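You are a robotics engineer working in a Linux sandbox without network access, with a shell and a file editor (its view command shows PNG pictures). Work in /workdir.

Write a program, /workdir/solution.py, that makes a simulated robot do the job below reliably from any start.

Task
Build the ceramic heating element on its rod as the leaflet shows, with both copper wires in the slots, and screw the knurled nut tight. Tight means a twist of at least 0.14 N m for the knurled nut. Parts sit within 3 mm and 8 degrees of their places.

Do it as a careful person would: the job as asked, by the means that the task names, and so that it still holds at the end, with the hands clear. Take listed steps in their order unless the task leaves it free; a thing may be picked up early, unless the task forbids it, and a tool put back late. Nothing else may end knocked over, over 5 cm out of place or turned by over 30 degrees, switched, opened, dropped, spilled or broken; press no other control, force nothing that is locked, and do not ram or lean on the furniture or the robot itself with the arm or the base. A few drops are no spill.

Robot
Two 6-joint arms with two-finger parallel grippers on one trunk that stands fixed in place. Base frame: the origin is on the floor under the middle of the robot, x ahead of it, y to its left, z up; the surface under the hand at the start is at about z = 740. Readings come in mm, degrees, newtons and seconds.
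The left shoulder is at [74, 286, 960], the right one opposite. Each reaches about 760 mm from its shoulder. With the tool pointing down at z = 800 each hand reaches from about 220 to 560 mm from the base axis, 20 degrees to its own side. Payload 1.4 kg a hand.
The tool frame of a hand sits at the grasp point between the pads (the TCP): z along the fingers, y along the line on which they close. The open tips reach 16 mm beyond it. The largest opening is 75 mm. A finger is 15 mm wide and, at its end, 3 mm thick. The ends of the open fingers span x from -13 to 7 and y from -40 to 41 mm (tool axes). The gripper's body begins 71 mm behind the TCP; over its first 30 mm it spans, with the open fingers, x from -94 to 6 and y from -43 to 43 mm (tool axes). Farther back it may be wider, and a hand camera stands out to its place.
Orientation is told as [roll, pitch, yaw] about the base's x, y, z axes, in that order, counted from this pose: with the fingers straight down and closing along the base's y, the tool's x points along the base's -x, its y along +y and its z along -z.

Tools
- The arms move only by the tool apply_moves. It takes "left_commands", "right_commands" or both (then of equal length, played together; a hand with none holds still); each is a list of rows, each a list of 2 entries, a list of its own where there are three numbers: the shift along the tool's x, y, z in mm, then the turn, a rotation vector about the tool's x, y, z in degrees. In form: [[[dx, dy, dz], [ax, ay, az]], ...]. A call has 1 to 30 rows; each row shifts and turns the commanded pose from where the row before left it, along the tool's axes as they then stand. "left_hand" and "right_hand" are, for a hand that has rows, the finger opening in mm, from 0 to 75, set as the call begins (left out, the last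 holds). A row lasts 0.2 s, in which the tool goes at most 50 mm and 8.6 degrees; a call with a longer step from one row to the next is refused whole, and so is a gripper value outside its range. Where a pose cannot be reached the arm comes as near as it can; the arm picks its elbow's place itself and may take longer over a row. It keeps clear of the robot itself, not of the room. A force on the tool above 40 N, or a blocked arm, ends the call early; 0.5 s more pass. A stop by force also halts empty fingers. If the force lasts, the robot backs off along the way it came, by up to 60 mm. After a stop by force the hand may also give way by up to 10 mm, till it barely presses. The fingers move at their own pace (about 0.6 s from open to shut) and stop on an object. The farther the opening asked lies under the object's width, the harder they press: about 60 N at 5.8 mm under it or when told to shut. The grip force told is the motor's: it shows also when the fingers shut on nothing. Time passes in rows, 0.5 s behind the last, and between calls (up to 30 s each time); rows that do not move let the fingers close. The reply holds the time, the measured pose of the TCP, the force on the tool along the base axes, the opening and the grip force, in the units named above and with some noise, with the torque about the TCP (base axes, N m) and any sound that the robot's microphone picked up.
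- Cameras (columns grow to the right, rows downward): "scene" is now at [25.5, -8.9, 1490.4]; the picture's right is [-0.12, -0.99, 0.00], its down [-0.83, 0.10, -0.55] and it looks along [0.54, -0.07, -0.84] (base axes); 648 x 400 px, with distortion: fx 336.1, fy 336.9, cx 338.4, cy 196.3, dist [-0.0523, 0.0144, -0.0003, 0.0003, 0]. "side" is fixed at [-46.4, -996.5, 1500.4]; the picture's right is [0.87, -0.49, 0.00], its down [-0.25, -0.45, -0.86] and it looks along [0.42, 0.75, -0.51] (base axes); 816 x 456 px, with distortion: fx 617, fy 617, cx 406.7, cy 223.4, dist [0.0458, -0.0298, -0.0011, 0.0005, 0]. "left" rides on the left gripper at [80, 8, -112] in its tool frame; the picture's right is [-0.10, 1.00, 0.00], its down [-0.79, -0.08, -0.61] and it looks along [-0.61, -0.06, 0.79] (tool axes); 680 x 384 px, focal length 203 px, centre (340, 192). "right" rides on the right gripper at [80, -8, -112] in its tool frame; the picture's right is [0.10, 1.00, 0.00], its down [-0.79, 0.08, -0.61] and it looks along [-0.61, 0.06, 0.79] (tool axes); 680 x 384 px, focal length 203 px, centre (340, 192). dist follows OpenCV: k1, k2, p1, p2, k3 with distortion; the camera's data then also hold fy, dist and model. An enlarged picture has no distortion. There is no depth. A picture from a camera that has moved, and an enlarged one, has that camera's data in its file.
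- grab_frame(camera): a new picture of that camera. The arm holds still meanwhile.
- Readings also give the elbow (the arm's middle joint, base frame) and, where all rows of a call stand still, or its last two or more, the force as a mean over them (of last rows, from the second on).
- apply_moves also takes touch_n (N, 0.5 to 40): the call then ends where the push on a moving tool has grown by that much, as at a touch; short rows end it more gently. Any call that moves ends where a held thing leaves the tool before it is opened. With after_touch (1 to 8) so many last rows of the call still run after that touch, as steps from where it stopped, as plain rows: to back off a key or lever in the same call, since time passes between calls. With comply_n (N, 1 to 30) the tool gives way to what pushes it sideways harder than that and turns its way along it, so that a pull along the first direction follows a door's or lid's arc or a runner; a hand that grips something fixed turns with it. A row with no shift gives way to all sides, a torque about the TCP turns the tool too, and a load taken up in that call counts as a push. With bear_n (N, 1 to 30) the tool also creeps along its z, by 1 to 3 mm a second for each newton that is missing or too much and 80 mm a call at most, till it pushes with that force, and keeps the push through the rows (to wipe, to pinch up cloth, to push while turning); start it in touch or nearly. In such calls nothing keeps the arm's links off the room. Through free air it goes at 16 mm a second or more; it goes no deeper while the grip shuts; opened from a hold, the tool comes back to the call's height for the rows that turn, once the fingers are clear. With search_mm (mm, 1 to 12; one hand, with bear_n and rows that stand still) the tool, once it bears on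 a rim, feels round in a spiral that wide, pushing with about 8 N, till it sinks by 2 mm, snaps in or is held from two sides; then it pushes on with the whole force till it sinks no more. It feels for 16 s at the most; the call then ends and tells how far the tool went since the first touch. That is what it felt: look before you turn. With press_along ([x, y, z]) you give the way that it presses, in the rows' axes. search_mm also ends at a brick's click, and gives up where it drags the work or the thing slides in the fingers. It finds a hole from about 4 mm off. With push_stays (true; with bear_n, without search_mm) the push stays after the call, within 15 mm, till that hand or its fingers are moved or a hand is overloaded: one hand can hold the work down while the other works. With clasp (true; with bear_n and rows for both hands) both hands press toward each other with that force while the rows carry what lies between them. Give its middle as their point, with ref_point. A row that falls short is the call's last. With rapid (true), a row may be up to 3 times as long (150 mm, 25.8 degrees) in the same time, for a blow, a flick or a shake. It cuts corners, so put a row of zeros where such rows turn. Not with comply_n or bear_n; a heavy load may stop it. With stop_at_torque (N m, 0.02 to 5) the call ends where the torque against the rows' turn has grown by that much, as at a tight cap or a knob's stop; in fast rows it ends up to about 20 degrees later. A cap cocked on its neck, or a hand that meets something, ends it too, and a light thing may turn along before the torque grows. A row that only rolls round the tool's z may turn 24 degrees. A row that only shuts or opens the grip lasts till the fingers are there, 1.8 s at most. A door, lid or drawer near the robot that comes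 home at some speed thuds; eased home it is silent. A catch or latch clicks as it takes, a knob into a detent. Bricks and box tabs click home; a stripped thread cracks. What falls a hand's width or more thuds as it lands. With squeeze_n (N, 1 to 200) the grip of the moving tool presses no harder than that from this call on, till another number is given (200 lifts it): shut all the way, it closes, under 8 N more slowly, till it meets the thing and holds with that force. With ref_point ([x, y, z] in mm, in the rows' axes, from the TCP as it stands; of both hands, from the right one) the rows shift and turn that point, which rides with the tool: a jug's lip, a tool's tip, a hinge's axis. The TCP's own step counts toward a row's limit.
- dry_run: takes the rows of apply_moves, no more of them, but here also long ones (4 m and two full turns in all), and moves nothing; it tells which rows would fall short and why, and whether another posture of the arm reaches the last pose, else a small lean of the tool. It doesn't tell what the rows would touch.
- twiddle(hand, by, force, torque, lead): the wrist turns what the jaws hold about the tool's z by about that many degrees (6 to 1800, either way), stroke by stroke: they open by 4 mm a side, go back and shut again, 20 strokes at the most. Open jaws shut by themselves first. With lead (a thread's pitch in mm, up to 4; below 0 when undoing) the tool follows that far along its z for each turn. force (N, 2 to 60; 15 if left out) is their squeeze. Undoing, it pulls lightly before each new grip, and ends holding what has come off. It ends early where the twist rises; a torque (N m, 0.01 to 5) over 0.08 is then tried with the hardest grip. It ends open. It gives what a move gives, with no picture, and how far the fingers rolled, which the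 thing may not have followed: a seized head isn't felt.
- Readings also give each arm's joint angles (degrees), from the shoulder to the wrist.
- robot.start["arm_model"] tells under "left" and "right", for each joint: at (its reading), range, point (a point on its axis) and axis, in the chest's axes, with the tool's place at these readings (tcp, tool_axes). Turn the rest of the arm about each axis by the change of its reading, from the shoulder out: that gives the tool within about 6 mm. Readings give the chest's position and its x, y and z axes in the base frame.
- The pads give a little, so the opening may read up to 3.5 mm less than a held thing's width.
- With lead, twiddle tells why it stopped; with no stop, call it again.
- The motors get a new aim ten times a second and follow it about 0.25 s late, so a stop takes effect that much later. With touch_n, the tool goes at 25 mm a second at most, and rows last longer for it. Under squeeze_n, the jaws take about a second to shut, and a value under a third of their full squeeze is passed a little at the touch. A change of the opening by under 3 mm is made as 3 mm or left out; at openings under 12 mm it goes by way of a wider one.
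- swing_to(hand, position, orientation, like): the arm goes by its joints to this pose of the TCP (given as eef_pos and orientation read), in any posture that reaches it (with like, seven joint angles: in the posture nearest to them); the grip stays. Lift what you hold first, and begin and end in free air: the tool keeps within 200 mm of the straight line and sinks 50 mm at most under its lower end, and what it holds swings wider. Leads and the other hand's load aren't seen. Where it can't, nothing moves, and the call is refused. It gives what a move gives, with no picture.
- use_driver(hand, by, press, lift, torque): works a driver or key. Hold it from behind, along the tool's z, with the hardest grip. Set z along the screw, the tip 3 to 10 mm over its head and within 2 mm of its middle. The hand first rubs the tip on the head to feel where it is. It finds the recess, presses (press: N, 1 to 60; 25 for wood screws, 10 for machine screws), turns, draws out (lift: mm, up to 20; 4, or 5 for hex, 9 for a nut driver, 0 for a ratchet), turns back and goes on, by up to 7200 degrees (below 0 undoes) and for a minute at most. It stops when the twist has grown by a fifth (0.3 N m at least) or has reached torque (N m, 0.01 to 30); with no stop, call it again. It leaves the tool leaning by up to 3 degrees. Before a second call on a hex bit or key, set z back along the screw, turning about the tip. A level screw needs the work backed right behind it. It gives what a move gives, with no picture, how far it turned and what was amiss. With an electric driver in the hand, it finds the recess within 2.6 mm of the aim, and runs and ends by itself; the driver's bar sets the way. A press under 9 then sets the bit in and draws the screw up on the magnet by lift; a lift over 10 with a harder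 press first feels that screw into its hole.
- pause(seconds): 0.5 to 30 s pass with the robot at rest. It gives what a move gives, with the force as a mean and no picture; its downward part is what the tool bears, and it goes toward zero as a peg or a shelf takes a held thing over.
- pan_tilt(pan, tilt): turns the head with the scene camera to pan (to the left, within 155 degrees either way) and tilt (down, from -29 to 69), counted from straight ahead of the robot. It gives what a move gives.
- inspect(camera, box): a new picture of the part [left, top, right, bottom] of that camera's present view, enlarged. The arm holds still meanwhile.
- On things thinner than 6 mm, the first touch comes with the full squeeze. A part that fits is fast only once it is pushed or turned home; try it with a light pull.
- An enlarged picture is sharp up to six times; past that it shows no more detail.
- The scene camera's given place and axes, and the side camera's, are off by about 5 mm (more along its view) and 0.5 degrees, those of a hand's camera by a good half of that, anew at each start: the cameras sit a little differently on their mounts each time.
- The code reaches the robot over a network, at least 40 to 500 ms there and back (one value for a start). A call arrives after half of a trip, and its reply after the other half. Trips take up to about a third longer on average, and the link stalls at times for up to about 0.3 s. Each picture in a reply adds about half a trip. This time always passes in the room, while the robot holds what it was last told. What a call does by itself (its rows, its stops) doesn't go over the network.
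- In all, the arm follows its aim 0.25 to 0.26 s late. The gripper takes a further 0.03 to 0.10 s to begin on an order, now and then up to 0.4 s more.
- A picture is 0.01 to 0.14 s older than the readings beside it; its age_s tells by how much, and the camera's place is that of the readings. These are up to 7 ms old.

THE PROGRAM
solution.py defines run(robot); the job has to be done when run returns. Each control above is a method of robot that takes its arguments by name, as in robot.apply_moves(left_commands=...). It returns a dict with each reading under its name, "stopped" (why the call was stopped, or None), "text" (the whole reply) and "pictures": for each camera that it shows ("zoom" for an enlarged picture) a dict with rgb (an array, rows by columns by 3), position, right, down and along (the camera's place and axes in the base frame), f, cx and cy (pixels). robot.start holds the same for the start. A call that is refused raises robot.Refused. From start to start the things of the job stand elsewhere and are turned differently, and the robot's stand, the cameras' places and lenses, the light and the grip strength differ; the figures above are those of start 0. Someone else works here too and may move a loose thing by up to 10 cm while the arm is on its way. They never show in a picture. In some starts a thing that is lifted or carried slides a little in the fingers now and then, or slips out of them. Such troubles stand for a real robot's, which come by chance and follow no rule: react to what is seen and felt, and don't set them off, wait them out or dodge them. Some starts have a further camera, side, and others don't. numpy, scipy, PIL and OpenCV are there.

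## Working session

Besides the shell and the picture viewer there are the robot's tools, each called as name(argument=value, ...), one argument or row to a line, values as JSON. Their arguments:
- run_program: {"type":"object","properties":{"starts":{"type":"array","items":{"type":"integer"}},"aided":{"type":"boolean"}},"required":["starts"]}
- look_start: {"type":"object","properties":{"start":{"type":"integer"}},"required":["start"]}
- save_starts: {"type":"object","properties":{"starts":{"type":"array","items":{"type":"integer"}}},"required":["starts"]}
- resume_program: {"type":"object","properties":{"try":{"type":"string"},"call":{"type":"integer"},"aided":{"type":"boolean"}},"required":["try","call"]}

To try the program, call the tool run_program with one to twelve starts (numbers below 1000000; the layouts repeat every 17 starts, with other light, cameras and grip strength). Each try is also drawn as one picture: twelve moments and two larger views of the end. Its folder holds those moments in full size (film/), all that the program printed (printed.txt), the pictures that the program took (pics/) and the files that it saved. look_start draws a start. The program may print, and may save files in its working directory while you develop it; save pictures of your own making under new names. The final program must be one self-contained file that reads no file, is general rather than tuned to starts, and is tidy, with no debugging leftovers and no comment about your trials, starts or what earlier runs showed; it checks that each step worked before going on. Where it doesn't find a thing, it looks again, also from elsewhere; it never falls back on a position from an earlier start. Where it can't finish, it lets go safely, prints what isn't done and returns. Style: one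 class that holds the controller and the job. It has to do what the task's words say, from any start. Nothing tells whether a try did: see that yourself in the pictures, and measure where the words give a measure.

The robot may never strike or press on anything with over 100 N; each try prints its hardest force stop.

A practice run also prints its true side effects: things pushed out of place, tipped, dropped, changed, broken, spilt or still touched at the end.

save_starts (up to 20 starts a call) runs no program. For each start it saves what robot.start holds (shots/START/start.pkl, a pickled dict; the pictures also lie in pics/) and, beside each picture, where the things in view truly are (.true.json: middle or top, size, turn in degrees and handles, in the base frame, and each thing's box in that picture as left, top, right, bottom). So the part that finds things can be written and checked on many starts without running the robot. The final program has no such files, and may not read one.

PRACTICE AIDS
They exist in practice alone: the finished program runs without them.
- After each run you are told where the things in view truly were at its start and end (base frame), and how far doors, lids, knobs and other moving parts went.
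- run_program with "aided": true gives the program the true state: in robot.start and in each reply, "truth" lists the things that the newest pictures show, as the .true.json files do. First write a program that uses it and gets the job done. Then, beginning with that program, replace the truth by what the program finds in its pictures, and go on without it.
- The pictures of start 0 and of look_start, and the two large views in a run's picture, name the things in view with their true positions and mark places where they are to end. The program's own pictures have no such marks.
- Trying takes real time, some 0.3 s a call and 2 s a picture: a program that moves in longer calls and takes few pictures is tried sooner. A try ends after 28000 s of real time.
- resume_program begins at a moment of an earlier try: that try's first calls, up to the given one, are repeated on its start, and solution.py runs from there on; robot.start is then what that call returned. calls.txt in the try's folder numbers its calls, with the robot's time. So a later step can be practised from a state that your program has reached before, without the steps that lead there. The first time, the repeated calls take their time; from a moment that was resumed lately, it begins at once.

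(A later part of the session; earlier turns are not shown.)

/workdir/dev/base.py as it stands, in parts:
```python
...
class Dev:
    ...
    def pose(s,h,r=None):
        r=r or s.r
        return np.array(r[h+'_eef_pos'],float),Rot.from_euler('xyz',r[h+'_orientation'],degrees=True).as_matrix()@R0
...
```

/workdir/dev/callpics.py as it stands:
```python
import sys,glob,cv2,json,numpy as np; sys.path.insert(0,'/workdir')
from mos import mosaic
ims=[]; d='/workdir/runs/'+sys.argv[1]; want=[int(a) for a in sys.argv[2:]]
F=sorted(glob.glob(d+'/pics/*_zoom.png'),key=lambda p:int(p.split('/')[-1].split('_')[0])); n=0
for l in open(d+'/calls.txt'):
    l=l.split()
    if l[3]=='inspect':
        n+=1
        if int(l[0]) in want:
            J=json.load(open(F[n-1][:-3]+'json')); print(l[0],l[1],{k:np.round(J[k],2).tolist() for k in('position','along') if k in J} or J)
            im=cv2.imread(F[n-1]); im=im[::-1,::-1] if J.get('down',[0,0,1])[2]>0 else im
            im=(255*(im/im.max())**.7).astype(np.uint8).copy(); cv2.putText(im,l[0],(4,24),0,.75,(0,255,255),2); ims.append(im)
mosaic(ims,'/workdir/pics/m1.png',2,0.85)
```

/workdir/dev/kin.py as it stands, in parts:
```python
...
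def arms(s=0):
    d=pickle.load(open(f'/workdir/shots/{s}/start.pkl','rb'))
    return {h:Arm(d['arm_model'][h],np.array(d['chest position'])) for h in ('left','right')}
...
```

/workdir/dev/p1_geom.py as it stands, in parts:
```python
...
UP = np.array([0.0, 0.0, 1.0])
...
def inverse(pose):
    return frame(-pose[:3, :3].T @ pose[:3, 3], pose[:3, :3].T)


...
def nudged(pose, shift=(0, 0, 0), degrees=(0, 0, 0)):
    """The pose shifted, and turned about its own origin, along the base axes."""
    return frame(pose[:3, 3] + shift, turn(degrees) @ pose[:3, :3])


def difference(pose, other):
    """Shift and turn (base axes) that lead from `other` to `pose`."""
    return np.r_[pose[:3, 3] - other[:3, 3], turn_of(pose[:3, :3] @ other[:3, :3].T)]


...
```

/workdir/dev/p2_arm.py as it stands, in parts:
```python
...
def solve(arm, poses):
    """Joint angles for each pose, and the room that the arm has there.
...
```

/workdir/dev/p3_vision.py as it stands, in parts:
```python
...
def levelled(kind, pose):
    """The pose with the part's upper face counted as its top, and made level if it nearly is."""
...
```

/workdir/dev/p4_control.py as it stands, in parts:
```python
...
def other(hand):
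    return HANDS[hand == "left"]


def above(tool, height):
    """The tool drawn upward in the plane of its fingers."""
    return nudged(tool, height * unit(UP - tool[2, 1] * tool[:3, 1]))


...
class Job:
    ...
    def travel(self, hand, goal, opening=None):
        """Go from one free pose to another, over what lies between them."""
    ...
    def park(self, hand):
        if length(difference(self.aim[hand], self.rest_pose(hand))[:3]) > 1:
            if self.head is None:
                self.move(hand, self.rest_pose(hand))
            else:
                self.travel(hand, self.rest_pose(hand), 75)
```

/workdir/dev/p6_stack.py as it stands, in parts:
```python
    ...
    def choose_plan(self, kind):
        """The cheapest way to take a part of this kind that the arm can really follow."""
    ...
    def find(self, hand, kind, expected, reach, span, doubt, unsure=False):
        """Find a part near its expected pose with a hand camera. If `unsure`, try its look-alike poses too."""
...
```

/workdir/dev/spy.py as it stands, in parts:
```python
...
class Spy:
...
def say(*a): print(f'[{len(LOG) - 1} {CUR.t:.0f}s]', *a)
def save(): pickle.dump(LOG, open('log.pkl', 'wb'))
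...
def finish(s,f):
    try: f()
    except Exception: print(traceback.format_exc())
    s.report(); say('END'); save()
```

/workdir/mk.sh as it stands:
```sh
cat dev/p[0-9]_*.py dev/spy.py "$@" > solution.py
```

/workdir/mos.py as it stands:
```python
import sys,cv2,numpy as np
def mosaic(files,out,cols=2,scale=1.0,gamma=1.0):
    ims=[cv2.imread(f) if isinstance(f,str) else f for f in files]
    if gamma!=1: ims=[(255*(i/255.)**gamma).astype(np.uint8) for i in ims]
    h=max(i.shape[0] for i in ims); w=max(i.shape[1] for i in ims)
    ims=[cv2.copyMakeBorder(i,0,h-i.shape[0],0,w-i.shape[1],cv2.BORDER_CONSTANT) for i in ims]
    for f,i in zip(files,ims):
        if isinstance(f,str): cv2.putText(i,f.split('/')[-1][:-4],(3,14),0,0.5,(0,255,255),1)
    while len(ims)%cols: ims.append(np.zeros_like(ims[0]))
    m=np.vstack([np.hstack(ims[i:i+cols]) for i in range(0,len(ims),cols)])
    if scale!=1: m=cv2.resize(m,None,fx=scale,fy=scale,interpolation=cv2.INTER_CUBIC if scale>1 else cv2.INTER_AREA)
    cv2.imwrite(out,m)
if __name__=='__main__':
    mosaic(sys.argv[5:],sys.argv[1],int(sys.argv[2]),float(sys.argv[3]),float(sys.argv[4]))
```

```bash
cd /workdir && sed -n 38,125p runs/041_start317/calls.txt | awk '{printf "%s:%s:%s  ", $1,$2,substr($4,1,3)} END{print ""}'; echo; sed -n 38,135p runs/041_start320/calls.txt | awk '{printf "%s:%s:%s  ", $1,$2,substr($4,1,3)} END{print ""}'; cat dev/spy.py
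```

```text
38:60.9:app  39:61.2:ins  40:63.3:app  41:65.0:app  42:65.2:ins  43:69.3:app  44:69.5:ins  45:69.9:ins  46:71.7:app  47:75.4:app  48:75.6:ins  49:76.0:ins  50:76.5:ins  51:80.4:app  52:84.1:app  53:87.8:app  54:89.8:app  55:90.0:ins  56:91.7:app  57:92.6:app  58:93.7:app  59:94.7:app  60:96.6:app  61:98.3:app  62:99.4:app  63:100.9:app  64:105.1:app  65:105.3:ins  66:107.6:dry  67:112.7:app  68:113.0:ins  69:114.2:app  70:117.9:app  71:121.6:app  72:121.8:ins  73:123.3:app  74:127.0:app  75:130.8:app  76:131.1:ins  77:133.3:app  78:135.1:app  79:135.3:ins  80:138.8:app  81:139.0:ins  82:139.3:ins  83:141.1:app  84:144.8:app  85:145.1:ins  86:145.4:ins  87:146.0:ins  88:149.9:app  89:153.6:app  90:157.3:app  91:159.2:app  92:159.5:ins  93:161.2:app  94:162.1:app  95:163.2:app  96:164.1:app  97:166.0:app  98:167.9:app  99:168.9:app  100:170.0:app  101:171.5:app  102:175.2:app  103:175.4:ins  104:176.9:dry  105:181.3:app  106:181.5:ins  107:182.9:app  108:186.6:app  109:186.8:ins  110:188.3:app  111:192.1:app  112:195.9:app  113:196.1:ins  114:198.2:app  115:199.9:app  116:200.1:ins  117:203.7:app  118:203.9:ins  119:204.2:ins  120:206.4:app  121:210.1:app  122:213.9:app  123:217.6:app  124:217.8:ins  125:218.1:ins  

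38:56.5:app  39:60.2:app  40:60.3:ins  41:62.6:app  42:64.2:app  43:64.4:ins  44:67.2:app  45:67.4:ins  46:67.7:ins  47:69.5:app  48:73.2:app  49:76.9:app  50:77.1:ins  51:77.4:ins  52:77.8:ins  53:81.8:app  54:85.4:app  55:87.4:app  56:87.5:ins  57:89.2:app  58:90.2:app  59:91.3:app  60:93.2:app  61:95.0:app  62:95.9:app  63:97.0:app  64:98.5:app  65:103.0:app  66:103.2:ins  67:106.6:dry  68:112.2:app  69:112.3:ins  70:113.5:app  71:117.3:app  72:120.9:app  73:121.1:ins  74:122.5:app  75:126.2:app  76:129.9:app  77:133.6:app  78:133.7:ins  79:135.9:app  80:137.6:app  81:137.8:ins  82:140.6:app  83:140.8:ins  84:141.1:ins  85:143.1:app  86:146.8:app  87:150.4:app  88:154.2:app  89:154.3:ins  90:154.6:ins  91:155.1:ins  92:158.9:app  93:162.6:app  94:166.3:app  95:170.1:app  96:171.9:app  97:172.1:ins  98:173.7:app  99:174.8:app  100:175.8:app  101:177.7:app  102:179.5:app  103:180.4:app  104:181.5:app  105:182.9:app  106:187.2:app  107:187.4:ins  108:190.6:dry  109:194.1:app  110:194.3:ins  111:195.6:app  112:199.3:app  113:203.0:app  114:203.1:ins  115:204.5:app  116:208.2:app  117:208.4:ins  118:212.2:app  119:215.9:app  120:216.1:ins  121:218.1:app  122:219.7:app  123:219.9:ins  124:224.7:app  125:224.9:ins  126:225.2:ins  127:227.2:app  128:230.9:app  129:234.6:app  130:238.3:app  131:238.5:ins  132:238.8:ins  133:239.4:ins  134:243.2:app  135:245.1:app  


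# ================================================================ development harness
import pickle, builtins, time, traceback
np.set_printoptions(precision=2, suppress=True, linewidth=220)
_out = open('out.txt', 'w')
def print(*a, **k):
    builtins.print(*a, **k, file=_out); _out.flush()
    if len(a) > 1 and isinstance(a[1], Exception) and not isinstance(a[1], RuntimeError): builtins.print(traceback.format_exc(), file=_out)
LOG = []; TRUTH = {}; CUR = Record(t=0)
class Spy:
    def __init__(s, robot):
        s._r = robot; s.start = robot.start; s.Refused = robot.Refused; s.note('start', {}, robot.start)
    def note(s, name, k, r):
        LOG.append((name, k, {a: b for a, b in r.items() if a != 'pictures'},
                    {c: {a: (b if a != 'rgb' else cv2.imencode('.jpg', b[..., ::-1], [1, 96, cv2.IMWRITE_JPEG_SAMPLING_FACTOR, cv2.IMWRITE_JPEG_SAMPLING_FACTOR_444])[1]) for a, b in p.items()} for c, p in r.get('pictures', {}).items()}))
        CUR.t = r.get('t', CUR.t)
        if r.get('stopped'): print('  !! stopped', len(LOG) - 1, name, r['stopped'])
        txt = r.get('text', '')
        for line in txt.split('\n'):
            if 'sound' in line.lower() or 'hear' in line.lower(): print('  !! sound', len(LOG) - 1, line)
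        for n in {t['name'] for t in r.get('truth', [])}: TRUTH[n] = [t for t in r['truth'] if t['name'] == n]
    def __getattr__(s, name):
        def f(**k):
            r = getattr(s._r, name)(**k); s.note(name, k, r); return r
        return f
def truth(name, near=None):
    L = TRUTH.get(name, [])
    if near is not None and L: L = [min(L, key=lambda t: length(np.array(t['centre']) - near))]
    return [(*map(int, t['centre']), int(t['yaw']), t['tilt']) for t in L]
def overlay(view, *mp):
    im = (255 * (view.rgb[..., ::-1] / view.rgb.max()) ** .7).astype(np.uint8).copy()
    for m, pose in mp:
        for q in outline(view, m, pose)[1]: cv2.circle(im, tuple(np.round(q * 16).astype(int)), 10, (0, 255, 0), -1, cv2.LINE_AA, 4)
    return im[::-1, ::-1].copy() if view.axes[1, 2] > 0 else im
def pic(name, view, *mp): cv2.imwrite(f'v{len(LOG) - 1:04d}_{name}.jpg', overlay(view, *mp))
def say(*a): print(f'[{len(LOG) - 1} {CUR.t:.0f}s]', *a)
def save(): pickle.dump(LOG, open('log.pkl', 'wb'))
class Dev(Job):
    def show(s,h,tag=''):
        r=s.readings; say(tag,h[0],s.tool(h)[:3,3],'err',difference(s.tool(h),s.aim[h]),'F',r[h+'_force'],'M',r[h+'_moment'],'gap',r[h+'_finger_gap'],r[h+'_finger_force'])
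    def look(s,*a):
        s.view=super().look(*a); return s.view
    def note_sight(s,hand,kind,expected,reach,view,f):
        pic(kind.name[-4:].strip(),view,(kind.model,f.pose))
        say('sight',hand[0],kind.name[-6:],reach,'sc %.2f ag %.2f'%(f.score,sweep(view,kind.model,f.pose,0,1).score),difference(keep_turn(kind,f.pose,expected),expected).round(1),'grip',place(inverse(view.tool),f.pose[:3,3]).round(1),'gap',s.gap(hand),truth(kind.name,f.pose[:3,3]))
    def note_rod(s,view,model,fit):
        pic('rod',view,(model,fit.pose)); say('  rod fit',round(fit.score,2),difference(fit.pose,s.head).round(1))
    def note_fit(s,view,part,spot):
        if part.score>.4: pic('fit'+part.kind.name[-3:],view,(part.kind.model,part.pose)); say('  found',part.kind.name,round(part.score,2),part.pose[:3,3].round(),'tilt',round(angle(part.pose[:3,2],UP)),truth(part.kind.name,part.pose[:3,3]))
    def note_seat(s,view,fit,seat,offset):
        pic('seat',view,(fit.kind.model,fit.pose)); say('SEAT',fit.kind.name,round(fit.score,2),'off',round(offset,1),difference(fit.pose,seat).round(1),truth(fit.kind.name,seat[:3,3]),truth('element head'))
    def shift_arm(s,hand,d):
        super().shift_arm(hand,d); say('ALIGN',hand,d.round(1),s.arms[hand].offset.round(1))
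    def calibrate(s,h):
        n=len(LOG); super().calibrate(h); say('CALIB',h,len(LOG)-n,s.arms[h].squint.round(1))
    def survey(s,k):
        super().survey(k); say('SURVEY',[(p.kind.name[-4:],*p.pose[:3,3].round().astype(int).tolist()) for p in s.loose])
    def sight_tip(s,hand,*a):
        h=super().sight_tip(hand,*a)
        P=s.view.tool@s.load.grip; T=truth(s.load.kind.name,P[:3,3]); TH=truth('element head')
        rel=s.head[:3,:3]@place(inverse(h),P[:3,3]); z=heading(s.tool(hand)[:3,2])
        say('  tip moved',difference(h,a[0])[:3].round(1),*(('az',round(z),'err(fwd,left,up)',(turn([0,0,-z])@(rel-(np.array(T[0][:3])-TH[0][:3]-[0,0,81]))).round(1),TH[0]) if T and TH else ()))
        return h
    def enter(s,head):
        ok=super().enter(head); say('ENTER',s.load.kind.name,ok,s.underside(head).round(1)); return ok
    def lower(s,hand,*a):
        ok=super().lower(hand,*a); say('  lower',np.round(a,1),ok,s.tool(hand)[:3,3].round(1),'lag',round(s.tool(hand)[2,3]-s.aim[hand][2,3],1),s.readings[hand+'_force']); return ok
    def twist_load(s,d):
        say('  twist load',d); super().twist_load(d)
    def set_down(s):
        say('SET DOWN'); super().set_down()
    def settle(s,hand,*a):
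        n=len(LOG); ok=super().settle(hand,*a); say('  settle',len(LOG)-n,ok,difference(s.tool(hand),a[0]).round(1)); return ok
    def choose_plan(s,kind):
        t=time.time(); p=super().choose_plan(kind); T=p.tool
        say('PLAN',kind.name,p.lie[:3,3].round(),p.hand,'direct' if p.direct else 'REGRASP','yaw',round(heading(T[:3,2])),'lean',round(angle(T[:3,2],-UP)),'cost',round(p.cost,1),(inverse(T)@p.lie)[:3,3].round(),round(time.time()-t,1)); return p
    def sight_nut(s,hand):
        n=super().sight_nut(hand); say('  nut',n.error.round(1),'gap',round(n.gap,2),'Mz',s.twist(hand)); return n
    def feel_twist(s,hand,end,fr):
        n=len(LOG); t=super().feel_twist(hand,end,fr); say('TWIST',round(t,2),'friction',fr,[e[2][hand+'_moment'][2] for e in LOG[n:]]); return t
    def step(s):
        s.snap(); say('STEP',s.stacked); super().step()
    def snap(s):
        d={k:v for k,v in s.__dict__.items() if k not in('robot','view','setbacks')}
        d['readings']={k:v for k,v in d['readings'].items() if k!='pictures'}
        d['lenses']={k:Record(**{a:b for a,b in v.__dict__.items() if a!='rgb'}) for k,v in d['lenses'].items()}
        if s.first_overview: d['first_overview']=Record(**dict(s.first_overview.__dict__,rgb=cv2.imencode('.jpg',s.first_overview.rgb.round().astype(np.uint8),[1,95])[1]))
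        pickle.dump(d,open(f'state_{len(LOG)-1:04d}.pkl','wb'))
    def fingerpic(s,h,tag,span=55):
        T=s.tool(h); v=s.look(h,place(T,[3,0,10]),span); im=(255*(v.rgb[...,::-1]/v.rgb.max())**.6).astype(np.uint8).copy()
        cv2.imwrite(f'v{len(LOG)-1:04d}_{tag}.jpg',im[::-1,::-1]); return v
def restored(robot,blob):
    import base64,zlib
    s=Dev.__new__(Dev); s.__dict__.update(pickle.loads(zlib.decompress(base64.b64decode(blob)))); s.robot=Spy(robot); s.setbacks=(RuntimeError,ValueError,IndexError,cv2.error,robot.Refused)
    K={k.name:k for k in ORDER}
    if s.first_overview: s.first_overview.rgb=cv2.imdecode(s.first_overview.rgb,1).astype(np.float32)
    for p in s.loose+s.not_found+[f.part for f in s.failed_grasps]+[s.load]*bool(s.load): p.kind=K[p.kind.name]
    return s
def finish(s,f):
    try: f()
    except Exception: print(traceback.format_exc())
    s.report(); say('END'); save()
```

```bash
cd /workdir && printf 'def run(robot):\n    pass\n' > solution.py
```

```text
(no output)
```

resume_program(
  try="041_start317",
  call=61,
)

```text
start 317: the program ran to its end; ended at 98 s after 0 calls; force stops 0; side effects: ce spacer is still touched; picture: runs/043_start317/film.png
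truly, at the start (base frame, mm): cold spacer middle [567.0, -207.0, 763.0], turned -16.0 degrees; wound bobbin middle [453.0, 157.0, 766.0], turned 130.0 degrees; wound bobbin middle [376.0, 120.0, 761.0], turned -122.0 degrees; wound bobbin middle [634.0, 117.0, 766.0], turned 152.0 degrees; end disc middle [550.0, -260.0, 767.0], turned -90.0 degrees; thick washer middle [460.0, -160.0, 763.0], turned -90.0 degrees; knurled nut middle [391.0, -80.0, 759.0], turned -35.0 degrees; element head middle [520.0, -50.0, 833.0], turned -90.0 degrees; blue t-shirt middle [472.0, -498.0, 784.0], its own corners (two of the hem, then the upper outer ends) [[378.0, -506.0, 743.0], [482.0, -479.0, 742.0], [391.0, -626.0, 752.0], [403.0, -438.0, 741.0]], the middle of its top edge [582.0, -529.0, 744.0], 12% lying open; element kit board middle [520.0, -50.0, 754.0], turned -90.0 degrees
truly, at the end (base frame, mm): cold spacer middle [521.0, -51.0, 821.0], turned -91.0 degrees; wound bobbin middle [453.0, 157.0, 766.0], turned 130.0 degrees; wound bobbin middle [376.0, 119.0, 761.0], turned -122.0 degrees; wound bobbin middle [634.0, 117.0, 766.0], turned 152.0 degrees; end disc middle [550.0, -260.0, 767.0], turned -90.0 degrees; thick washer middle [460.0, -160.0, 763.0], turned -90.0 degrees; knurled nut middle [391.0, -80.0, 759.0], turned -35.0 degrees; element head middle [520.0, -50.0, 833.0], turned -90.0 degrees; element kit board middle [520.0, -50.0, 754.0], turned -90.0 degrees; dry element leaflet middle [786.0, 89.0, 873.0], turned -91.0 degrees
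```

resume_program(
  try="041_start317",
  call=63,
)

```text
start 317: the program ran to its end; ended at 101 s after 0 calls; force stops 0; side effects: none; picture: runs/044_start317/film.png
truly, at the start (base frame, mm): cold spacer middle [567.0, -207.0, 763.0], turned -16.0 degrees; wound bobbin middle [453.0, 157.0, 766.0], turned 130.0 degrees; wound bobbin middle [376.0, 120.0, 761.0], turned -122.0 degrees; wound bobbin middle [634.0, 117.0, 766.0], turned 152.0 degrees; end disc middle [550.0, -260.0, 767.0], turned -90.0 degrees; thick washer middle [460.0, -160.0, 763.0], turned -90.0 degrees; knurled nut middle [391.0, -80.0, 759.0], turned -35.0 degrees; element head middle [520.0, -50.0, 833.0], turned -90.0 degrees; blue t-shirt middle [472.0, -498.0, 784.0], its own corners (two of the hem, then the upper outer ends) [[378.0, -506.0, 743.0], [482.0, -479.0, 742.0], [391.0, -626.0, 752.0], [403.0, -438.0, 741.0]], the middle of its top edge [582.0, -529.0, 744.0], 12% lying open; element kit board middle [520.0, -50.0, 754.0], turned -90.0 degrees
truly, at the end (base frame, mm): cold spacer middle [519.0, -50.0, 789.0], turned -95.0 degrees; wound bobbin middle [453.0, 157.0, 766.0], turned 130.0 degrees; wound bobbin middle [376.0, 119.0, 761.0], turned -122.0 degrees; wound bobbin middle [634.0, 117.0, 766.0], turned 152.0 degrees; end disc middle [550.0, -260.0, 767.0], turned -90.0 degrees; thick washer middle [460.0, -160.0, 763.0], turned -90.0 degrees; knurled nut middle [391.0, -80.0, 759.0], turned -35.0 degrees; element head middle [520.0, -50.0, 833.0], turned -90.0 degrees; element kit board middle [520.0, -50.0, 754.0], turned -90.0 degrees; dry element leaflet middle [786.0, 89.0, 873.0], turned -91.0 degrees
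```

resume_program(
  try="041_start320",
  call=62,
)

```text
start 320: the program ran to its end; ended at 96 s after 0 calls; force stops 0; side effects: ce spacer is still touched; picture: runs/045_start320/film.png
truly, at the start (base frame, mm): cold spacer middle [582.0, 95.0, 763.0], turned 87.0 degrees; wound bobbin middle [632.0, 46.0, 766.0], turned 94.0 degrees; wound bobbin middle [465.0, 260.0, 766.0], turned -172.0 degrees; wound bobbin middle [560.0, 293.0, 754.0], turned 68.0 degrees; end disc middle [550.0, -210.0, 767.0], turned -90.0 degrees; thick washer middle [460.0, -110.0, 763.0], turned -90.0 degrees; knurled nut middle [361.0, -113.0, 747.0], turned -15.0 degrees; element head middle [520.0, 0.0, 833.0], turned -90.0 degrees; element kit board middle [520.0, 0.0, 754.0], turned -90.0 degrees; blue t-shirt middle [472.0, -448.0, 784.0], its own corners (two of the hem, then the upper outer ends) [[378.0, -456.0, 743.0], [482.0, -429.0, 742.0], [391.0, -576.0, 752.0], [403.0, -388.0, 741.0]], the middle of its top edge [582.0, -479.0, 744.0], 12% lying open
truly, at the end (base frame, mm): cold spacer middle [520.0, -1.0, 816.0], turned 90.0 degrees; wound bobbin middle [632.0, 46.0, 766.0], turned 94.0 degrees; wound bobbin middle [465.0, 260.0, 766.0], turned -172.0 degrees; wound bobbin middle [560.0, 293.0, 754.0], turned 68.0 degrees; end disc middle [550.0, -210.0, 767.0], turned -90.0 degrees; thick washer middle [460.0, -110.0, 763.0], turned -90.0 degrees; knurled nut middle [361.0, -113.0, 747.0], turned -15.0 degrees; element head middle [520.0, 0.0, 833.0], turned -90.0 degrees; element kit board middle [520.0, 0.0, 754.0], turned -90.0 degrees; dry element leaflet middle [782.0, 148.0, 873.0], turned -90.0 degrees; blue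 t-shirt middle [472.0, -448.0, 784.0], its own corners (two of the hem, then the upper outer ends) [[378.0, -456.0, 743.0], [482.0, -429.0, 742.0], [391.0, -576.0, 752.0], [403.0, -388.0, 741.0]], the middle of its top edge [582.0, -479.0, 744.0], 12% lying open
```

resume_program(
  try="041_start320",
  call=64,
)

```text
start 320: the program ran to its end; ended at 99 s after 0 calls; force stops 0; side effects: none; picture: runs/046_start320/film.png
truly, at the start (base frame, mm): cold spacer middle [582.0, 95.0, 763.0], turned 87.0 degrees; wound bobbin middle [632.0, 46.0, 766.0], turned 94.0 degrees; wound bobbin middle [465.0, 260.0, 766.0], turned -172.0 degrees; wound bobbin middle [560.0, 293.0, 754.0], turned 68.0 degrees; end disc middle [550.0, -210.0, 767.0], turned -90.0 degrees; thick washer middle [460.0, -110.0, 763.0], turned -90.0 degrees; knurled nut middle [361.0, -113.0, 747.0], turned -15.0 degrees; element head middle [520.0, 0.0, 833.0], turned -90.0 degrees; element kit board middle [520.0, 0.0, 754.0], turned -90.0 degrees; blue t-shirt middle [472.0, -448.0, 784.0], its own corners (two of the hem, then the upper outer ends) [[378.0, -456.0, 743.0], [482.0, -429.0, 742.0], [391.0, -576.0, 752.0], [403.0, -388.0, 741.0]], the middle of its top edge [582.0, -479.0, 744.0], 12% lying open
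truly, at the end (base frame, mm): cold spacer middle [520.0, 0.0, 789.0], turned 86.0 degrees; wound bobbin middle [632.0, 46.0, 766.0], turned 94.0 degrees; wound bobbin middle [465.0, 260.0, 766.0], turned -172.0 degrees; wound bobbin middle [560.0, 293.0, 754.0], turned 68.0 degrees; end disc middle [550.0, -210.0, 767.0], turned -90.0 degrees; thick washer middle [460.0, -110.0, 763.0], turned -90.0 degrees; knurled nut middle [361.0, -113.0, 747.0], turned -15.0 degrees; element head middle [520.0, 0.0, 833.0], turned -90.0 degrees; element kit board middle [520.0, 0.0, 754.0], turned -90.0 degrees; dry element leaflet middle [782.0, 148.0, 873.0], turned -90.0 degrees; blue t-shirt middle [472.0, -448.0, 784.0], its own corners (two of the hem, then the upper outer ends) [[378.0, -456.0, 743.0], [482.0, -429.0, 742.0], [391.0, -576.0, 752.0], [403.0, -388.0, 741.0]], the middle of its top edge [582.0, -479.0, 744.0], 12% lying open
```

```bash
cd /workdir && cp bak/final_b.py solution.py
```

```text
(no output)
```

```bash
cd /workdir && cat runs/041_start322/printed.txt; sed -n 1,135p runs/041_start322/calls.txt | awk '{printf "%s:%s:%s  ", $1,$2,substr($4,1,3)} END{print ""}'; grep -h PLAN runs/03*/out.txt runs/02*/out.txt | grep -o "lean [0-9]*" | sort | uniq -c | sort -k3 -n | awk '{printf "%s:%s ", $3,$1}'; echo; grep -h "PLAN cold" runs/031*/out.txt
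```

```text
Setback: the hands find no hold on the cold spacer
Setback: the hands find no hold on the cold spacer
The nut is seated and withstands a twist of 0.35 N m.
The element is built and its nut is tight.
1:1.2:app  2:2.5:app  3:3.6:pan  4:3.6:gra  5:3.7:ins  6:4.8:ins  7:5.3:ins  8:7.1:ins  9:9.4:ins  10:11.3:ins  11:12.8:ins  12:14.3:ins  13:14.6:ins  14:15.6:ins  15:16.8:ins  16:16.9:ins  17:21.0:ins  18:24.9:ins  19:26.2:ins  20:29.4:ins  21:30.6:ins  22:37.2:app  23:38.2:app  24:38.2:ins  25:39.1:app  26:39.1:ins  27:40.2:app  28:40.3:ins  29:44.5:app  30:47.7:app  31:48.6:app  32:48.7:ins  33:49.8:app  34:49.8:ins  35:50.9:app  36:50.9:ins  37:52.1:dry  38:55.3:app  39:59.9:app  40:59.9:ins  41:60.8:dry  42:62.4:app  43:62.4:ins  44:63.1:dry  45:64.6:app  46:64.6:ins  47:65.5:dry  48:66.6:app  49:66.7:ins  50:68.4:pau  51:69.2:app  52:69.9:app  53:70.7:app  54:75.0:app  55:75.1:ins  56:75.4:ins  57:75.9:ins  58:80.7:ins  59:80.7:ins  60:80.8:ins  61:82.7:ins  62:84.8:ins  63:87.4:ins  64:90.1:ins  65:92.2:ins  66:94.1:ins  67:94.2:ins  68:95.3:ins  69:95.4:ins  70:105.2:ins  71:105.3:ins  72:106.2:ins  73:108.2:ins  74:109.5:dry  75:114.1:app  76:114.1:ins  77:115.0:dry  78:116.9:app  79:116.9:ins  80:117.7:dry  81:119.9:app  82:120.0:ins  83:120.8:dry  84:122.1:app  85:122.1:ins  86:123.9:pau  87:124.6:app  88:125.4:app  89:126.1:app  90:130.5:app  91:130.6:ins  92:130.8:ins  93:131.4:ins  94:136.0:ins  95:136.1:ins  96:136.2:ins  97:138.0:ins  98:140.0:ins  99:142.6:ins  100:145.8:ins  101:146.1:ins  102:151.1:ins  103:151.2:ins  104:151.2:ins  105:151.3:ins  106:160.7:ins  107:161.9:ins  108:165.4:ins  109:167.0:ins  110:169.5:dry  111:174.1:app  112:174.1:ins  113:175.0:dry  114:176.6:app  115:176.6:ins  116:177.4:dry  117:179.0:app  118:179.0:ins  119:180.1:app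  120:183.7:app  121:183.7:ins  122:184.9:app  123:188.5:app  124:192.0:app  125:195.6:app  126:199.2:app  127:202.7:app  128:206.3:app  129:206.3:ins  130:209.9:app  131:210.0:ins  132:212.0:app  133:213.6:app  134:213.6:ins  135:215.3:app  
0:21 12:4 24:19 34:23 42:51 46:432 50:60 55:4 
[33 46s] PLAN cold spacer [376.  60. 760.] left direct yaw -90 lean 34 cost 6.5 [ 4.  0. 12.] 3.0
[30 48s] PLAN cold spacer [ 623. -203.  763.] right direct yaw -42 lean 46 cost 2.8 [ 4.  0. 12.] 2.8
[28 44s] PLAN cold spacer [ 571. -309.  751.] right direct yaw -79 lean 34 cost 7.2 [ 3.  0. 10.] 18.2
[29 41s] PLAN cold spacer [562. -75. 763.] right direct yaw 30 lean 46 cost 1.7 [ 3.  0. 10.] 2.5
[30 40s] PLAN cold spacer [631.  13. 763.] left direct yaw -56 lean 50 cost 2.3 [ 4. -0. 12.] 2.1
[31 36s] PLAN cold spacer [621. 191. 763.] left direct yaw -59 lean 46 cost 1.4 [ 3.  0. 10.] 2.2
[27 47s] PLAN cold spacer [406. 206. 763.] left direct yaw -81 lean 46 cost 0.0 [ 3.  0. 10.] 3.5
[33 56s] PLAN cold spacer [499.  83. 763.] left direct yaw -110 lean 46 cost 0.5 [ 3. -0. 10.] 1.9
[29 37s] PLAN cold spacer [ 568. -214.  763.] right direct yaw 64 lean 42 cost 1.5 [ 3.  0. 10.] 2.4
[55 61s] PLAN cold spacer [ 563. -214.  763.] right direct yaw 83 lean 42 cost 6.4 [ 3.  0. 10.] 1.4
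[37 107s] PLAN cold spacer [538.  51. 763.] right direct yaw 37 lean 46 cost 2.2 [ 3. -0. 10.] 2.6
[30 46s] PLAN cold spacer [584.  94. 763.] left direct yaw -28 lean 46 cost 0.0 [ 3.  0. 10.] 3.1
[34 63s] PLAN cold spacer [650.  31. 759.] left REGRASP yaw -25 lean 50 cost 10.9 [ 4.  0. 12.] 1.9
[38 72s] PLAN cold spacer [647.  33. 759.] left REGRASP yaw -25 lean 50 cost 14.3 [ 4.  0. 12.] 3.0
[77 105s] PLAN cold spacer [588. 116. 763.] left direct yaw -20 lean 46 cost 0.0 [ 3. -0. 10.] 2.3
```

```bash
cd /workdir && python3 dev/callpics.py 041_start322 40 43 46 49 76 79 118 131 && sed -n '/PLAN cold/,/PLAN cold spacer \[588/p' runs/031_start254/out.txt | head -24 | cut -c1-200
```

```text
40 59.9 {'position': [527.3, 79.3, 836.7], 'along': [0.94, -0.33, -0.06]}
43 62.4 {'position': [519.2, 26.8, 844.3], 'along': [1.0, -0.05, -0.03]}
46 64.6 {'position': [545.7, 52.1, 838.5], 'along': [0.97, -0.25, -0.05]}
49 66.7 {'position': [529.2, 68.9, 835.1], 'along': [0.95, -0.32, -0.05]}
76 114.1 {'position': [530.4, 75.9, 842.0], 'along': [0.94, -0.33, -0.04]}
79 116.9 {'position': [552.6, 118.0, 843.1], 'along': [0.81, -0.58, -0.07]}
118 179.0 {'position': [534.1, 73.0, 848.5], 'along': [0.94, -0.34, -0.03]}
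131 210.0 {'position': [524.2, 68.5, 793.5], 'along': [0.95, -0.32, -0.04]}
[34 63s] PLAN cold spacer [650.  31. 759.] left REGRASP yaw -25 lean 50 cost 10.9 [ 4.  0. 12.] 1.9
[37 72s] sight l spacer 30 sc 0.94 ag 0.86 [ -2.9   1.9  -0.8  83.8   1.6 123.5] grip [45.1  0.4 42.2] gap 55.9 [(659, 27, 759, -62, 35)]
[38 72s] PLAN cold spacer [647.  33. 759.] left REGRASP yaw -25 lean 50 cost 14.3 [ 4.  0. 12.] 3.0
[40 75s] sight l spacer 30 sc 0.69 ag 0.78 [ 1.1  1.9  0.7 -1.1 -2.3  1.1] grip [36.5  0.1 40.3] gap 55.9 [(659, 27, 759, -62, 35)]
[42 80s]   settle 1 True [-0.9  0.1 -2.2  0.1  0.2  0. ]
[43 80s] sight l spacer 8 sc 0.53 ag 0.53 [-0.5  0.7 -0.3  0.7  0.3 -0.6] grip [27.5  0.  31.1] gap 55.9 [(659, 27, 759, -62, 35)]
[45 85s]   settle 2 True [-0.3  0.3 -0.6 -0.  -0.  -0. ]
[46 85s] sight l spacer 8 sc 0.54 ag 0.42 [-2.2  1.  -0.2  0.2  1.3 -0.2] grip [ 5.2 -0.2 10.1] gap 55.9 [(659, 27, 759, -62, 35)]
[49 89s] sight l spacer 8 sc 0.71 ag 0.64 [ 0.3 -0.1  0.1 -0.  -0.  -0.2] grip [ 5.  -0.3 10.2] gap 35.0 [(653, 29, 795, -62, 37)]
[49 89s] SET DOWN
[56 98s]   lower [28.9  6. ] False [585.4 118.8 778.6] lag 9.9 [-0.5, 0.2, 0.1]
[61 105s] SEAT cold spacer -0.08 off 7.8 [ 3.2 -6.8  2.3 -0.3 -4.3 -4. ] [(596, 110, 763, -82, 0)] [(520, -50, 833, -90, 0)]
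[61 105s] STEP 0
[63 105s]   found cold spacer 0.75 [588. 115. 764.] tilt 1 [(596, 110, 763, -82, 0)]
[67 105s]   found thick washer 0.79 [ 449. -155.  764.] tilt 1 [(460, -160, 763, -90, 0)]
[68 105s]   found end disc 0.69 [ 540. -256.  765.] tilt 1 [(550, -260, 767, -90, 0)]
[68 105s]   found knurled nut 0.57 [ 478. -319.  763.] tilt 63 [(496, -330, 752, -4, 62)]
[69 105s]   found wound bobbin 0.71 [551. 213. 761.] tilt 1 [(554, 206, 766, -111, 0)]
[70 105s]   found wound bobbin 0.76 [458. 253. 760.] tilt 1 [(468, 249, 754, -129, 0)]
[70 105s]   found wound bobbin 0.4 [ 537. -294.  763.] tilt 67 [(399, 154, 766, 72, 0)]
[71 105s]   found wound bobbin 0.76 [393. 160. 763.] tilt 0 [(399, 154, 766, 72, 0)]
[76 105s] SURVEY [('acer', 588, 116, 763), ('sher', 450, -155, 763), ('disc', 539, -255, 767), ('bbin', 547, 212, 766), ('bbin', 461, 255, 754), ('bbin', 391, 160, 766), (' nut', 483, -323, 755)]
[77 105s] PLAN cold spacer [588. 116. 763.] left direct yaw -20 lean 46 cost 0.0 [ 3. -0. 10.] 2.3
```

View /workdir/pics/m1.png

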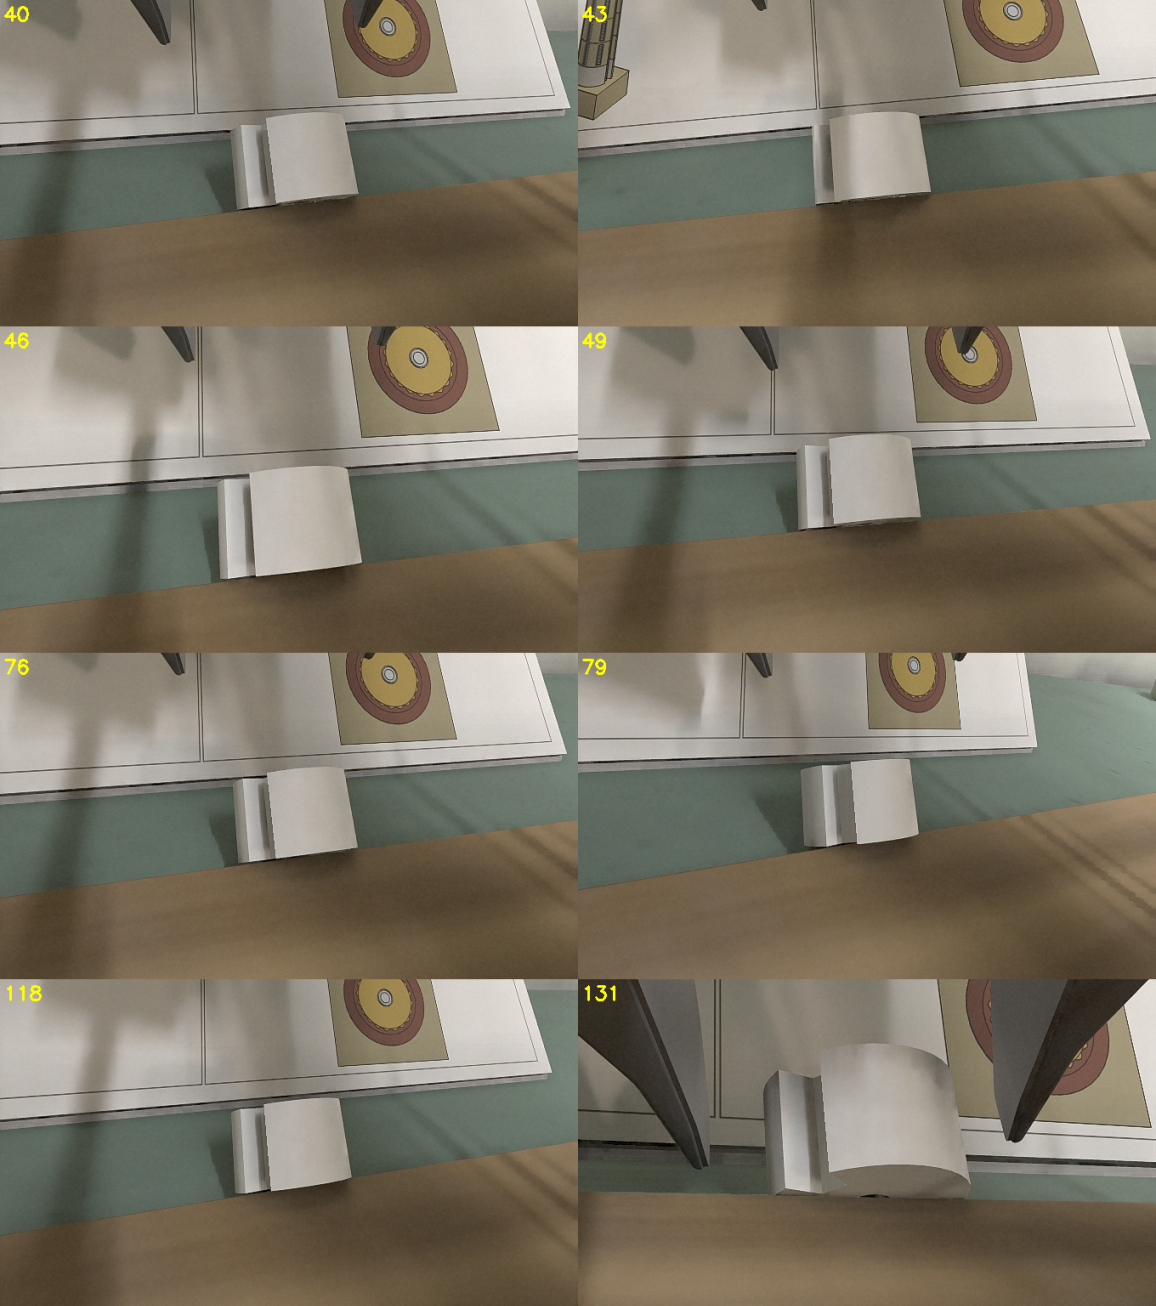

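```bash
cd /workdir && cat dev/ed.py; ls dev; grep -n "def go_to_part" -A20 dev/p*_*.py | cut -c1-170; cat > dev/first.py <<'EOF'
class Done(BaseException): pass
class First(Dev):
    def go_to_part(self, kind):
        for _ in range(8):
            plan = self.choose_plan(kind)
            hand, part = plan.hand, plan.part
            self.failed_grasps.append(plan)
            self.park(other(hand))
            self.travel(hand, above(plan.tool, 45), 2 * kind.radius + 20)
            fit = self.find(hand, kind, plan.lie, 30, 95, (20, 5), unsure=True)
            tool = fit.pose @ inverse(plan.lie) @ plan.tool
            room = solve(self.arms[hand], [tool, above(tool, 45)])[1]
            say('ROOM', room, 'planned', solve(self.arms[hand], [plan.tool, above(plan.tool, 45)])[1], difference(fit.pose, plan.lie))
            part.pose = levelled(kind, nudged(fit.pose, UP * (part.pose[2, 3] - fit.pose[2, 3])))
        raise Done
def run(robot):
    s=First(Spy(robot))
    try: finish(s,s.work)
    except Done: save()
EOF
sh mk.sh dev/first.py
```

```text
def edit(p,*pairs):
    s=open(p).read()
    for a,b in pairs:
        assert s.count(a)==1,(p,a,s.count(a))
        s=s.replace(a,b)
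    open(p,'w').write(s)
base.py
blob.py
cal.py
callpics.py
chk.py
drop.py
e1.py
e10.py
e11.py
e12.py
e13.py
e14.py
e15.py
e2.py
e3.py
e30.py
e4.py
e5.py
e6.py
e7.py
e8.py
e9.py
ed.py
endpics.py
fake.py
full.py
gauged_old.txt
glue.py
kin.py
lib.py
logs.py
p1_geom.py
p2_arm.py
p3_vision.py
p4_control.py
p5_survey.py
p6_stack.py
p7_nut.py
p9_run.py
rodset.py
slippics.py
spy.py
t1.py
t10.py
t11.py
t12.py
t13.py
t14.py
t15.py
t16.py
t17.py
t18.py
t19.py
t2.py
t20.py
t21.py
t22.py
t23.py
t24.py
t25.py
t26.py
t27.py
t28.py
t29.py
t3.py
t30.py
t31.py
t32.py
t33.py
t34.py
t35.py
t36.py
t37.py
t38.py
t39.py
t4.py
t40.py
t41.py
t42.py
t43.py
t44.py
t45.py
t46.py
t47.py
t48.py
t49.py
t5.py
t50.py
t51.py
t52.py
t53.py
t54.py
t55.py
t56.py
t57.py
t6.py
t7.py
t8.py
t9.py
vis0.py
dev/p6_stack.py:138:    def go_to_part(self, kind):
dev/p6_stack.py-139-        """Bring a hand over a part of this kind. Gives the plan, once the hand's camera bears it out, and the fit."""
dev/p6_stack.py-140-        for _ in range(4):
dev/p6_stack.py-141-            plan = self.choose_plan(kind)
dev/p6_stack.py-142-            hand, part = plan.hand, plan.part
dev/p6_stack.py-143-            self.failed_grasps.append(plan)
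dev/p6_stack.py-144-            self.park(other(hand))
dev/p6_stack.py-145-            self.travel(hand, above(plan.tool, 45), 2 * kind.radius + 20)
dev/p6_stack.py-146-            self.not_found.append(part)
dev/p6_stack.py-147-            fit = self.find(hand, kind, plan.lie, 30, 95, (20, 5), unsure=True)
dev/p6_stack.py-148-            self.not_found.pop()
dev/p6_stack.py-149-            tool = fit.pose @ inverse(plan.lie) @ plan.tool
dev/p6_stack.py-150-            room = solve(self.arms[hand], [tool, above(tool, 45)])[1].min()
dev/p6_stack.py-151-            if length(difference(fit.pose, plan.lie)[3:]) < 14 and room > -3:
dev/p6_stack.py-152-                return plan, fit
dev/p6_stack.py-153-            part.pose = levelled(kind, nudged(fit.pose, UP * (part.pose[2, 3] - fit.pose[2, 3])))
dev/p6_stack.py-154-        raise RuntimeError(f"the hands find no hold on the {kind.name}")
dev/p6_stack.py-155-
dev/p6_stack.py-156-    def close_in(self, plan, fit, height, slack):
dev/p6_stack.py-157-        """Bring the open hand, by sight, to within `slack` mm of a pose `height` mm above its grasp.
dev/p6_stack.py-158-
```

run_program(
  starts=[322],
  aided=true,
)

```text
start 322: the program ran to its end; ended at 71 s after 61 calls; force stops 0; side effects: none; picture: runs/047_start322/film.png
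truly, at the start (base frame, mm): cold spacer middle [659.0, 27.0, 759.0], turned -62.0 degrees; wound bobbin middle [554.0, 206.0, 766.0], turned -111.0 degrees; wound bobbin middle [399.0, 154.0, 766.0], turned 72.0 degrees; wound bobbin middle [468.0, 249.0, 754.0], turned -129.0 degrees; end disc middle [550.0, -260.0, 767.0], turned -90.0 degrees; thick washer middle [460.0, -160.0, 763.0], turned -90.0 degrees; knurled nut middle [496.0, -330.0, 752.0], turned -4.0 degrees; blue t-shirt middle [472.0, -498.0, 784.0], its own corners (two of the hem, then the upper outer ends) [[378.0, -506.0, 743.0], [482.0, -479.0, 742.0], [391.0, -626.0, 752.0], [403.0, -438.0, 741.0]], the middle of its top edge [582.0, -529.0, 744.0], 12% lying open; folded blue t-shirt middle [381.0, -852.0, 769.0], turned -89.0 degrees; folded blue t-shirt middle [387.0, -848.0, 749.0], turned -91.0 degrees
truly, at the end (base frame, mm): cold spacer middle [659.0, 27.0, 759.0], turned -62.0 degrees; wound bobbin middle [554.0, 206.0, 766.0], turned -111.0 degrees; wound bobbin middle [399.0, 154.0, 766.0], turned 72.0 degrees; wound bobbin middle [468.0, 249.0, 754.0], turned -129.0 degrees; end disc middle [550.0, -260.0, 767.0], turned -90.0 degrees; thick washer middle [460.0, -160.0, 763.0], turned -90.0 degrees; knurled nut middle [496.0, -330.0, 752.0], turned -4.0 degrees; dry element leaflet middle [810.0, 44.0, 873.0], turned -90.0 degrees; element head middle [520.0, -50.0, 833.0], turned -90.0 degrees; element kit board middle [520.0, -50.0, 754.0], turned -90.0 degrees; blue t-shirt middle [472.0, -498.0, 784.0], its own corners (two of the hem, then the upper outer ends) [[378.0, -506.0, 743.0], [482.0, -479.0, 742.0], [391.0, -626.0, 752.0], [403.0, -438.0, 741.0]], the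 middle of its top edge [582.0, -529.0, 744.0], 12% lying open
```

```bash
cd /workdir && cp bak/final_b.py solution.py; cat runs/047_start322/out.txt | cut -c1-200
```

```text
[7 4s]   found thick washer 0.8 [ 459. -163.  764.] tilt 1 [(460, -160, 763, -90, 0)]
[8 4s]   found cold spacer 0.61 [655.  23. 765.] tilt 36 [(659, 27, 759, -62, 35)]
[9 4s]   found end disc 0.66 [ 550. -264.  766.] tilt 1 [(550, -260, 767, -90, 0)]
[11 4s]   found wound bobbin 0.72 [559. 205. 761.] tilt 0 [(554, 206, 766, -111, 0)]
[12 4s]   found wound bobbin 0.75 [466. 245. 759.] tilt 0 [(468, 249, 754, -129, 0)]
[12 4s]   found wound bobbin 0.4 [ 546. -303.  763.] tilt 66 [(399, 154, 766, 72, 0)]
[13 4s]   found wound bobbin 0.76 [401. 153. 763.] tilt 1 [(399, 154, 766, 72, 0)]
[13 4s]   found knurled nut 0.55 [ 488. -328.  764.] tilt 62 [(496, -330, 752, -4, 62)]
[13 4s]   found cold spacer 0.49 [640.  23. 782.] tilt 36 [(659, 27, 759, -62, 35)]
[19 4s]   found cold spacer 0.53 [644.  23. 777.] tilt 36 [(659, 27, 759, -62, 35)]
[21 4s]   found cold spacer 0.54 [ 726. -106.  771.] tilt 93 [(659, 27, 759, -62, 35)]
[21 4s] SURVEY [('sher', 460, -163, 763), ('disc', 550, -264, 767), ('bbin', 555, 204, 766), ('bbin', 470, 247, 754), ('bbin', 400, 152, 766), ('acer', 660, 24, 759), (' nut', 494, -332, 755)]
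[26 34s] CALIB left 4 [-0.3 -2.1  0.3]
[28 35s]   rod fit 0.84 [ 4.1 -6.1 10.1 -2.4 -1.2  0.5]
[28 35s] ALIGN left [ -4.1   6.1 -10.1] [ -4.1   6.1 -10.1]
[34 44s] CALIB right 4 [-0.6 -2.3  2.6]
[36 46s]   rod fit 0.68 [ 3.3  7.5  4.4 -0.9 -0.9 -0.2]
[36 46s] ALIGN right [-3.3 -7.5 -4.4] [-3.3 -7.5 -4.4]
[36 46s] STEP 0
[37 46s] PLAN cold spacer [660.  24. 759.] left REGRASP yaw -25 lean 50 cost 10.9 [ 4. -0. 12.] 1.3
[40 54s] sight l spacer 30 sc 0.81 ag 0.77 [ -3.    0.2   2.1  82.3   2.4 124.8] grip [36.8 -4.2 42.1] gap 56.1 [(659, 27, 759, -62, 35)]
[40 54s] ROOM [-99. -99.] planned [25.14 23.55] [ -3.04   0.17   2.06  82.31   2.43 124.76]
[41 54s] PLAN cold spacer [657.  24. 759.] left REGRASP yaw -25 lean 50 cost 14.3 [ 4.  0. 12.] 1.1
[43 56s] sight l spacer 30 sc 0.83 ag 0.78 [ 0.3 -0.1  2.2  0.   0.   0.1] grip [40.  -1.5 41.4] gap 56.1 [(659, 27, 759, -62, 35)]
[43 56s] ROOM [27.88 26.47] planned [28.2  26.98] [ 0.29 -0.06  2.19  0.01  0.01  0.09]
[44 56s] PLAN cold spacer [657.  24. 759.] left REGRASP yaw -1 lean 50 cost 16.8 [ 4.  0. 12.] 1.2
[46 59s] sight l spacer 30 sc 0.68 ag 0.78 [ 1.  -0.9  1.2  7.9 -0.4 12.5] grip [44.5  1.6 47.1] gap 56.1 [(659, 27, 759, -62, 35)]
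[46 59s] ROOM [-99. -99.] planned [14.43 12.48] [ 1.02 -0.93  1.19  7.95 -0.42 12.54]
[47 59s] PLAN cold spacer [658.  23. 759.] left REGRASP yaw -1 lean 50 cost 20.9 [ 4.  0. 12.] 1.2
[49 61s] sight l spacer 30 sc 0.91 ag 0.92 [ -1.4  -0.4   0.8  86.    8.3 136.9] grip [53.4  4.5 46.8] gap 56.1 [(659, 27, 759, -62, 35)]
[49 61s] ROOM [-99. -99.] planned [13.03 11.01] [ -1.44  -0.45   0.85  86.01   8.35 136.9 ]
[50 61s] PLAN cold spacer [656.  22. 759.] left REGRASP yaw -25 lean 50 cost 23.2 [ 4.  0. 12.] 1.2
[52 63s] sight l spacer 30 sc 0.92 ag 0.81 [ 1.5  3.8  1.4 18.6  1.4 27.9] grip [47.4  7.9 43.7] gap 56.1 [(659, 27, 759, -62, 35)]
[52 63s] ROOM [-99. -99.] planned [27.74 26.56] [ 1.51  3.81  1.4  18.64  1.45 27.85]
[53 63s] PLAN cold spacer [658.  26. 759.] left REGRASP yaw -1 lean 50 cost 29.1 [ 4.  0. 12.] 1.1
[55 66s] sight l spacer 30 sc 0.81 ag 0.83 [ -1.3  -2.8   1.8  81.8   6.8 128.2] grip [46.2 -0.7 45.1] gap 56.1 [(659, 27, 759, -62, 35)]
[55 66s] ROOM [-99. -99.] planned [14.16 11.97] [ -1.28  -2.83   1.79  81.78   6.81 128.21]
[56 66s] PLAN cold spacer [657.  23. 759.] left REGRASP yaw -25 lean 50 cost 30.3 [ 4. -0. 12.] 1.2
[58 68s] sight l spacer 30 sc 0.94 ag 0.88 [  0.6   3.    1.9  89.8   8.2 140. ] grip [43.5  4.8 43.8] gap 56.1 [(659, 27, 759, -62, 35)]
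[58 68s] ROOM [-99. -99.] planned [27.92 26.7 ] [  0.63   2.96   1.92  89.78   8.15 139.97]
[59 68s] PLAN cold spacer [657.  26. 759.] left REGRASP yaw -55 lean 55 cost 34.0 [ 4. -0. 14.] 1.2
[61 70s] sight l spacer 30 sc 0.87 ag 0.75 [ 2.  -0.5  1.7 23.3  1.6 33.9] grip [35.8  1.6 42.1] gap 56.1 [(659, 27, 759, -62, 35)]
[61 70s] ROOM [-99. -99.] planned [10.2   1.61] [ 1.97 -0.47  1.68 23.34  1.56 33.88]
```

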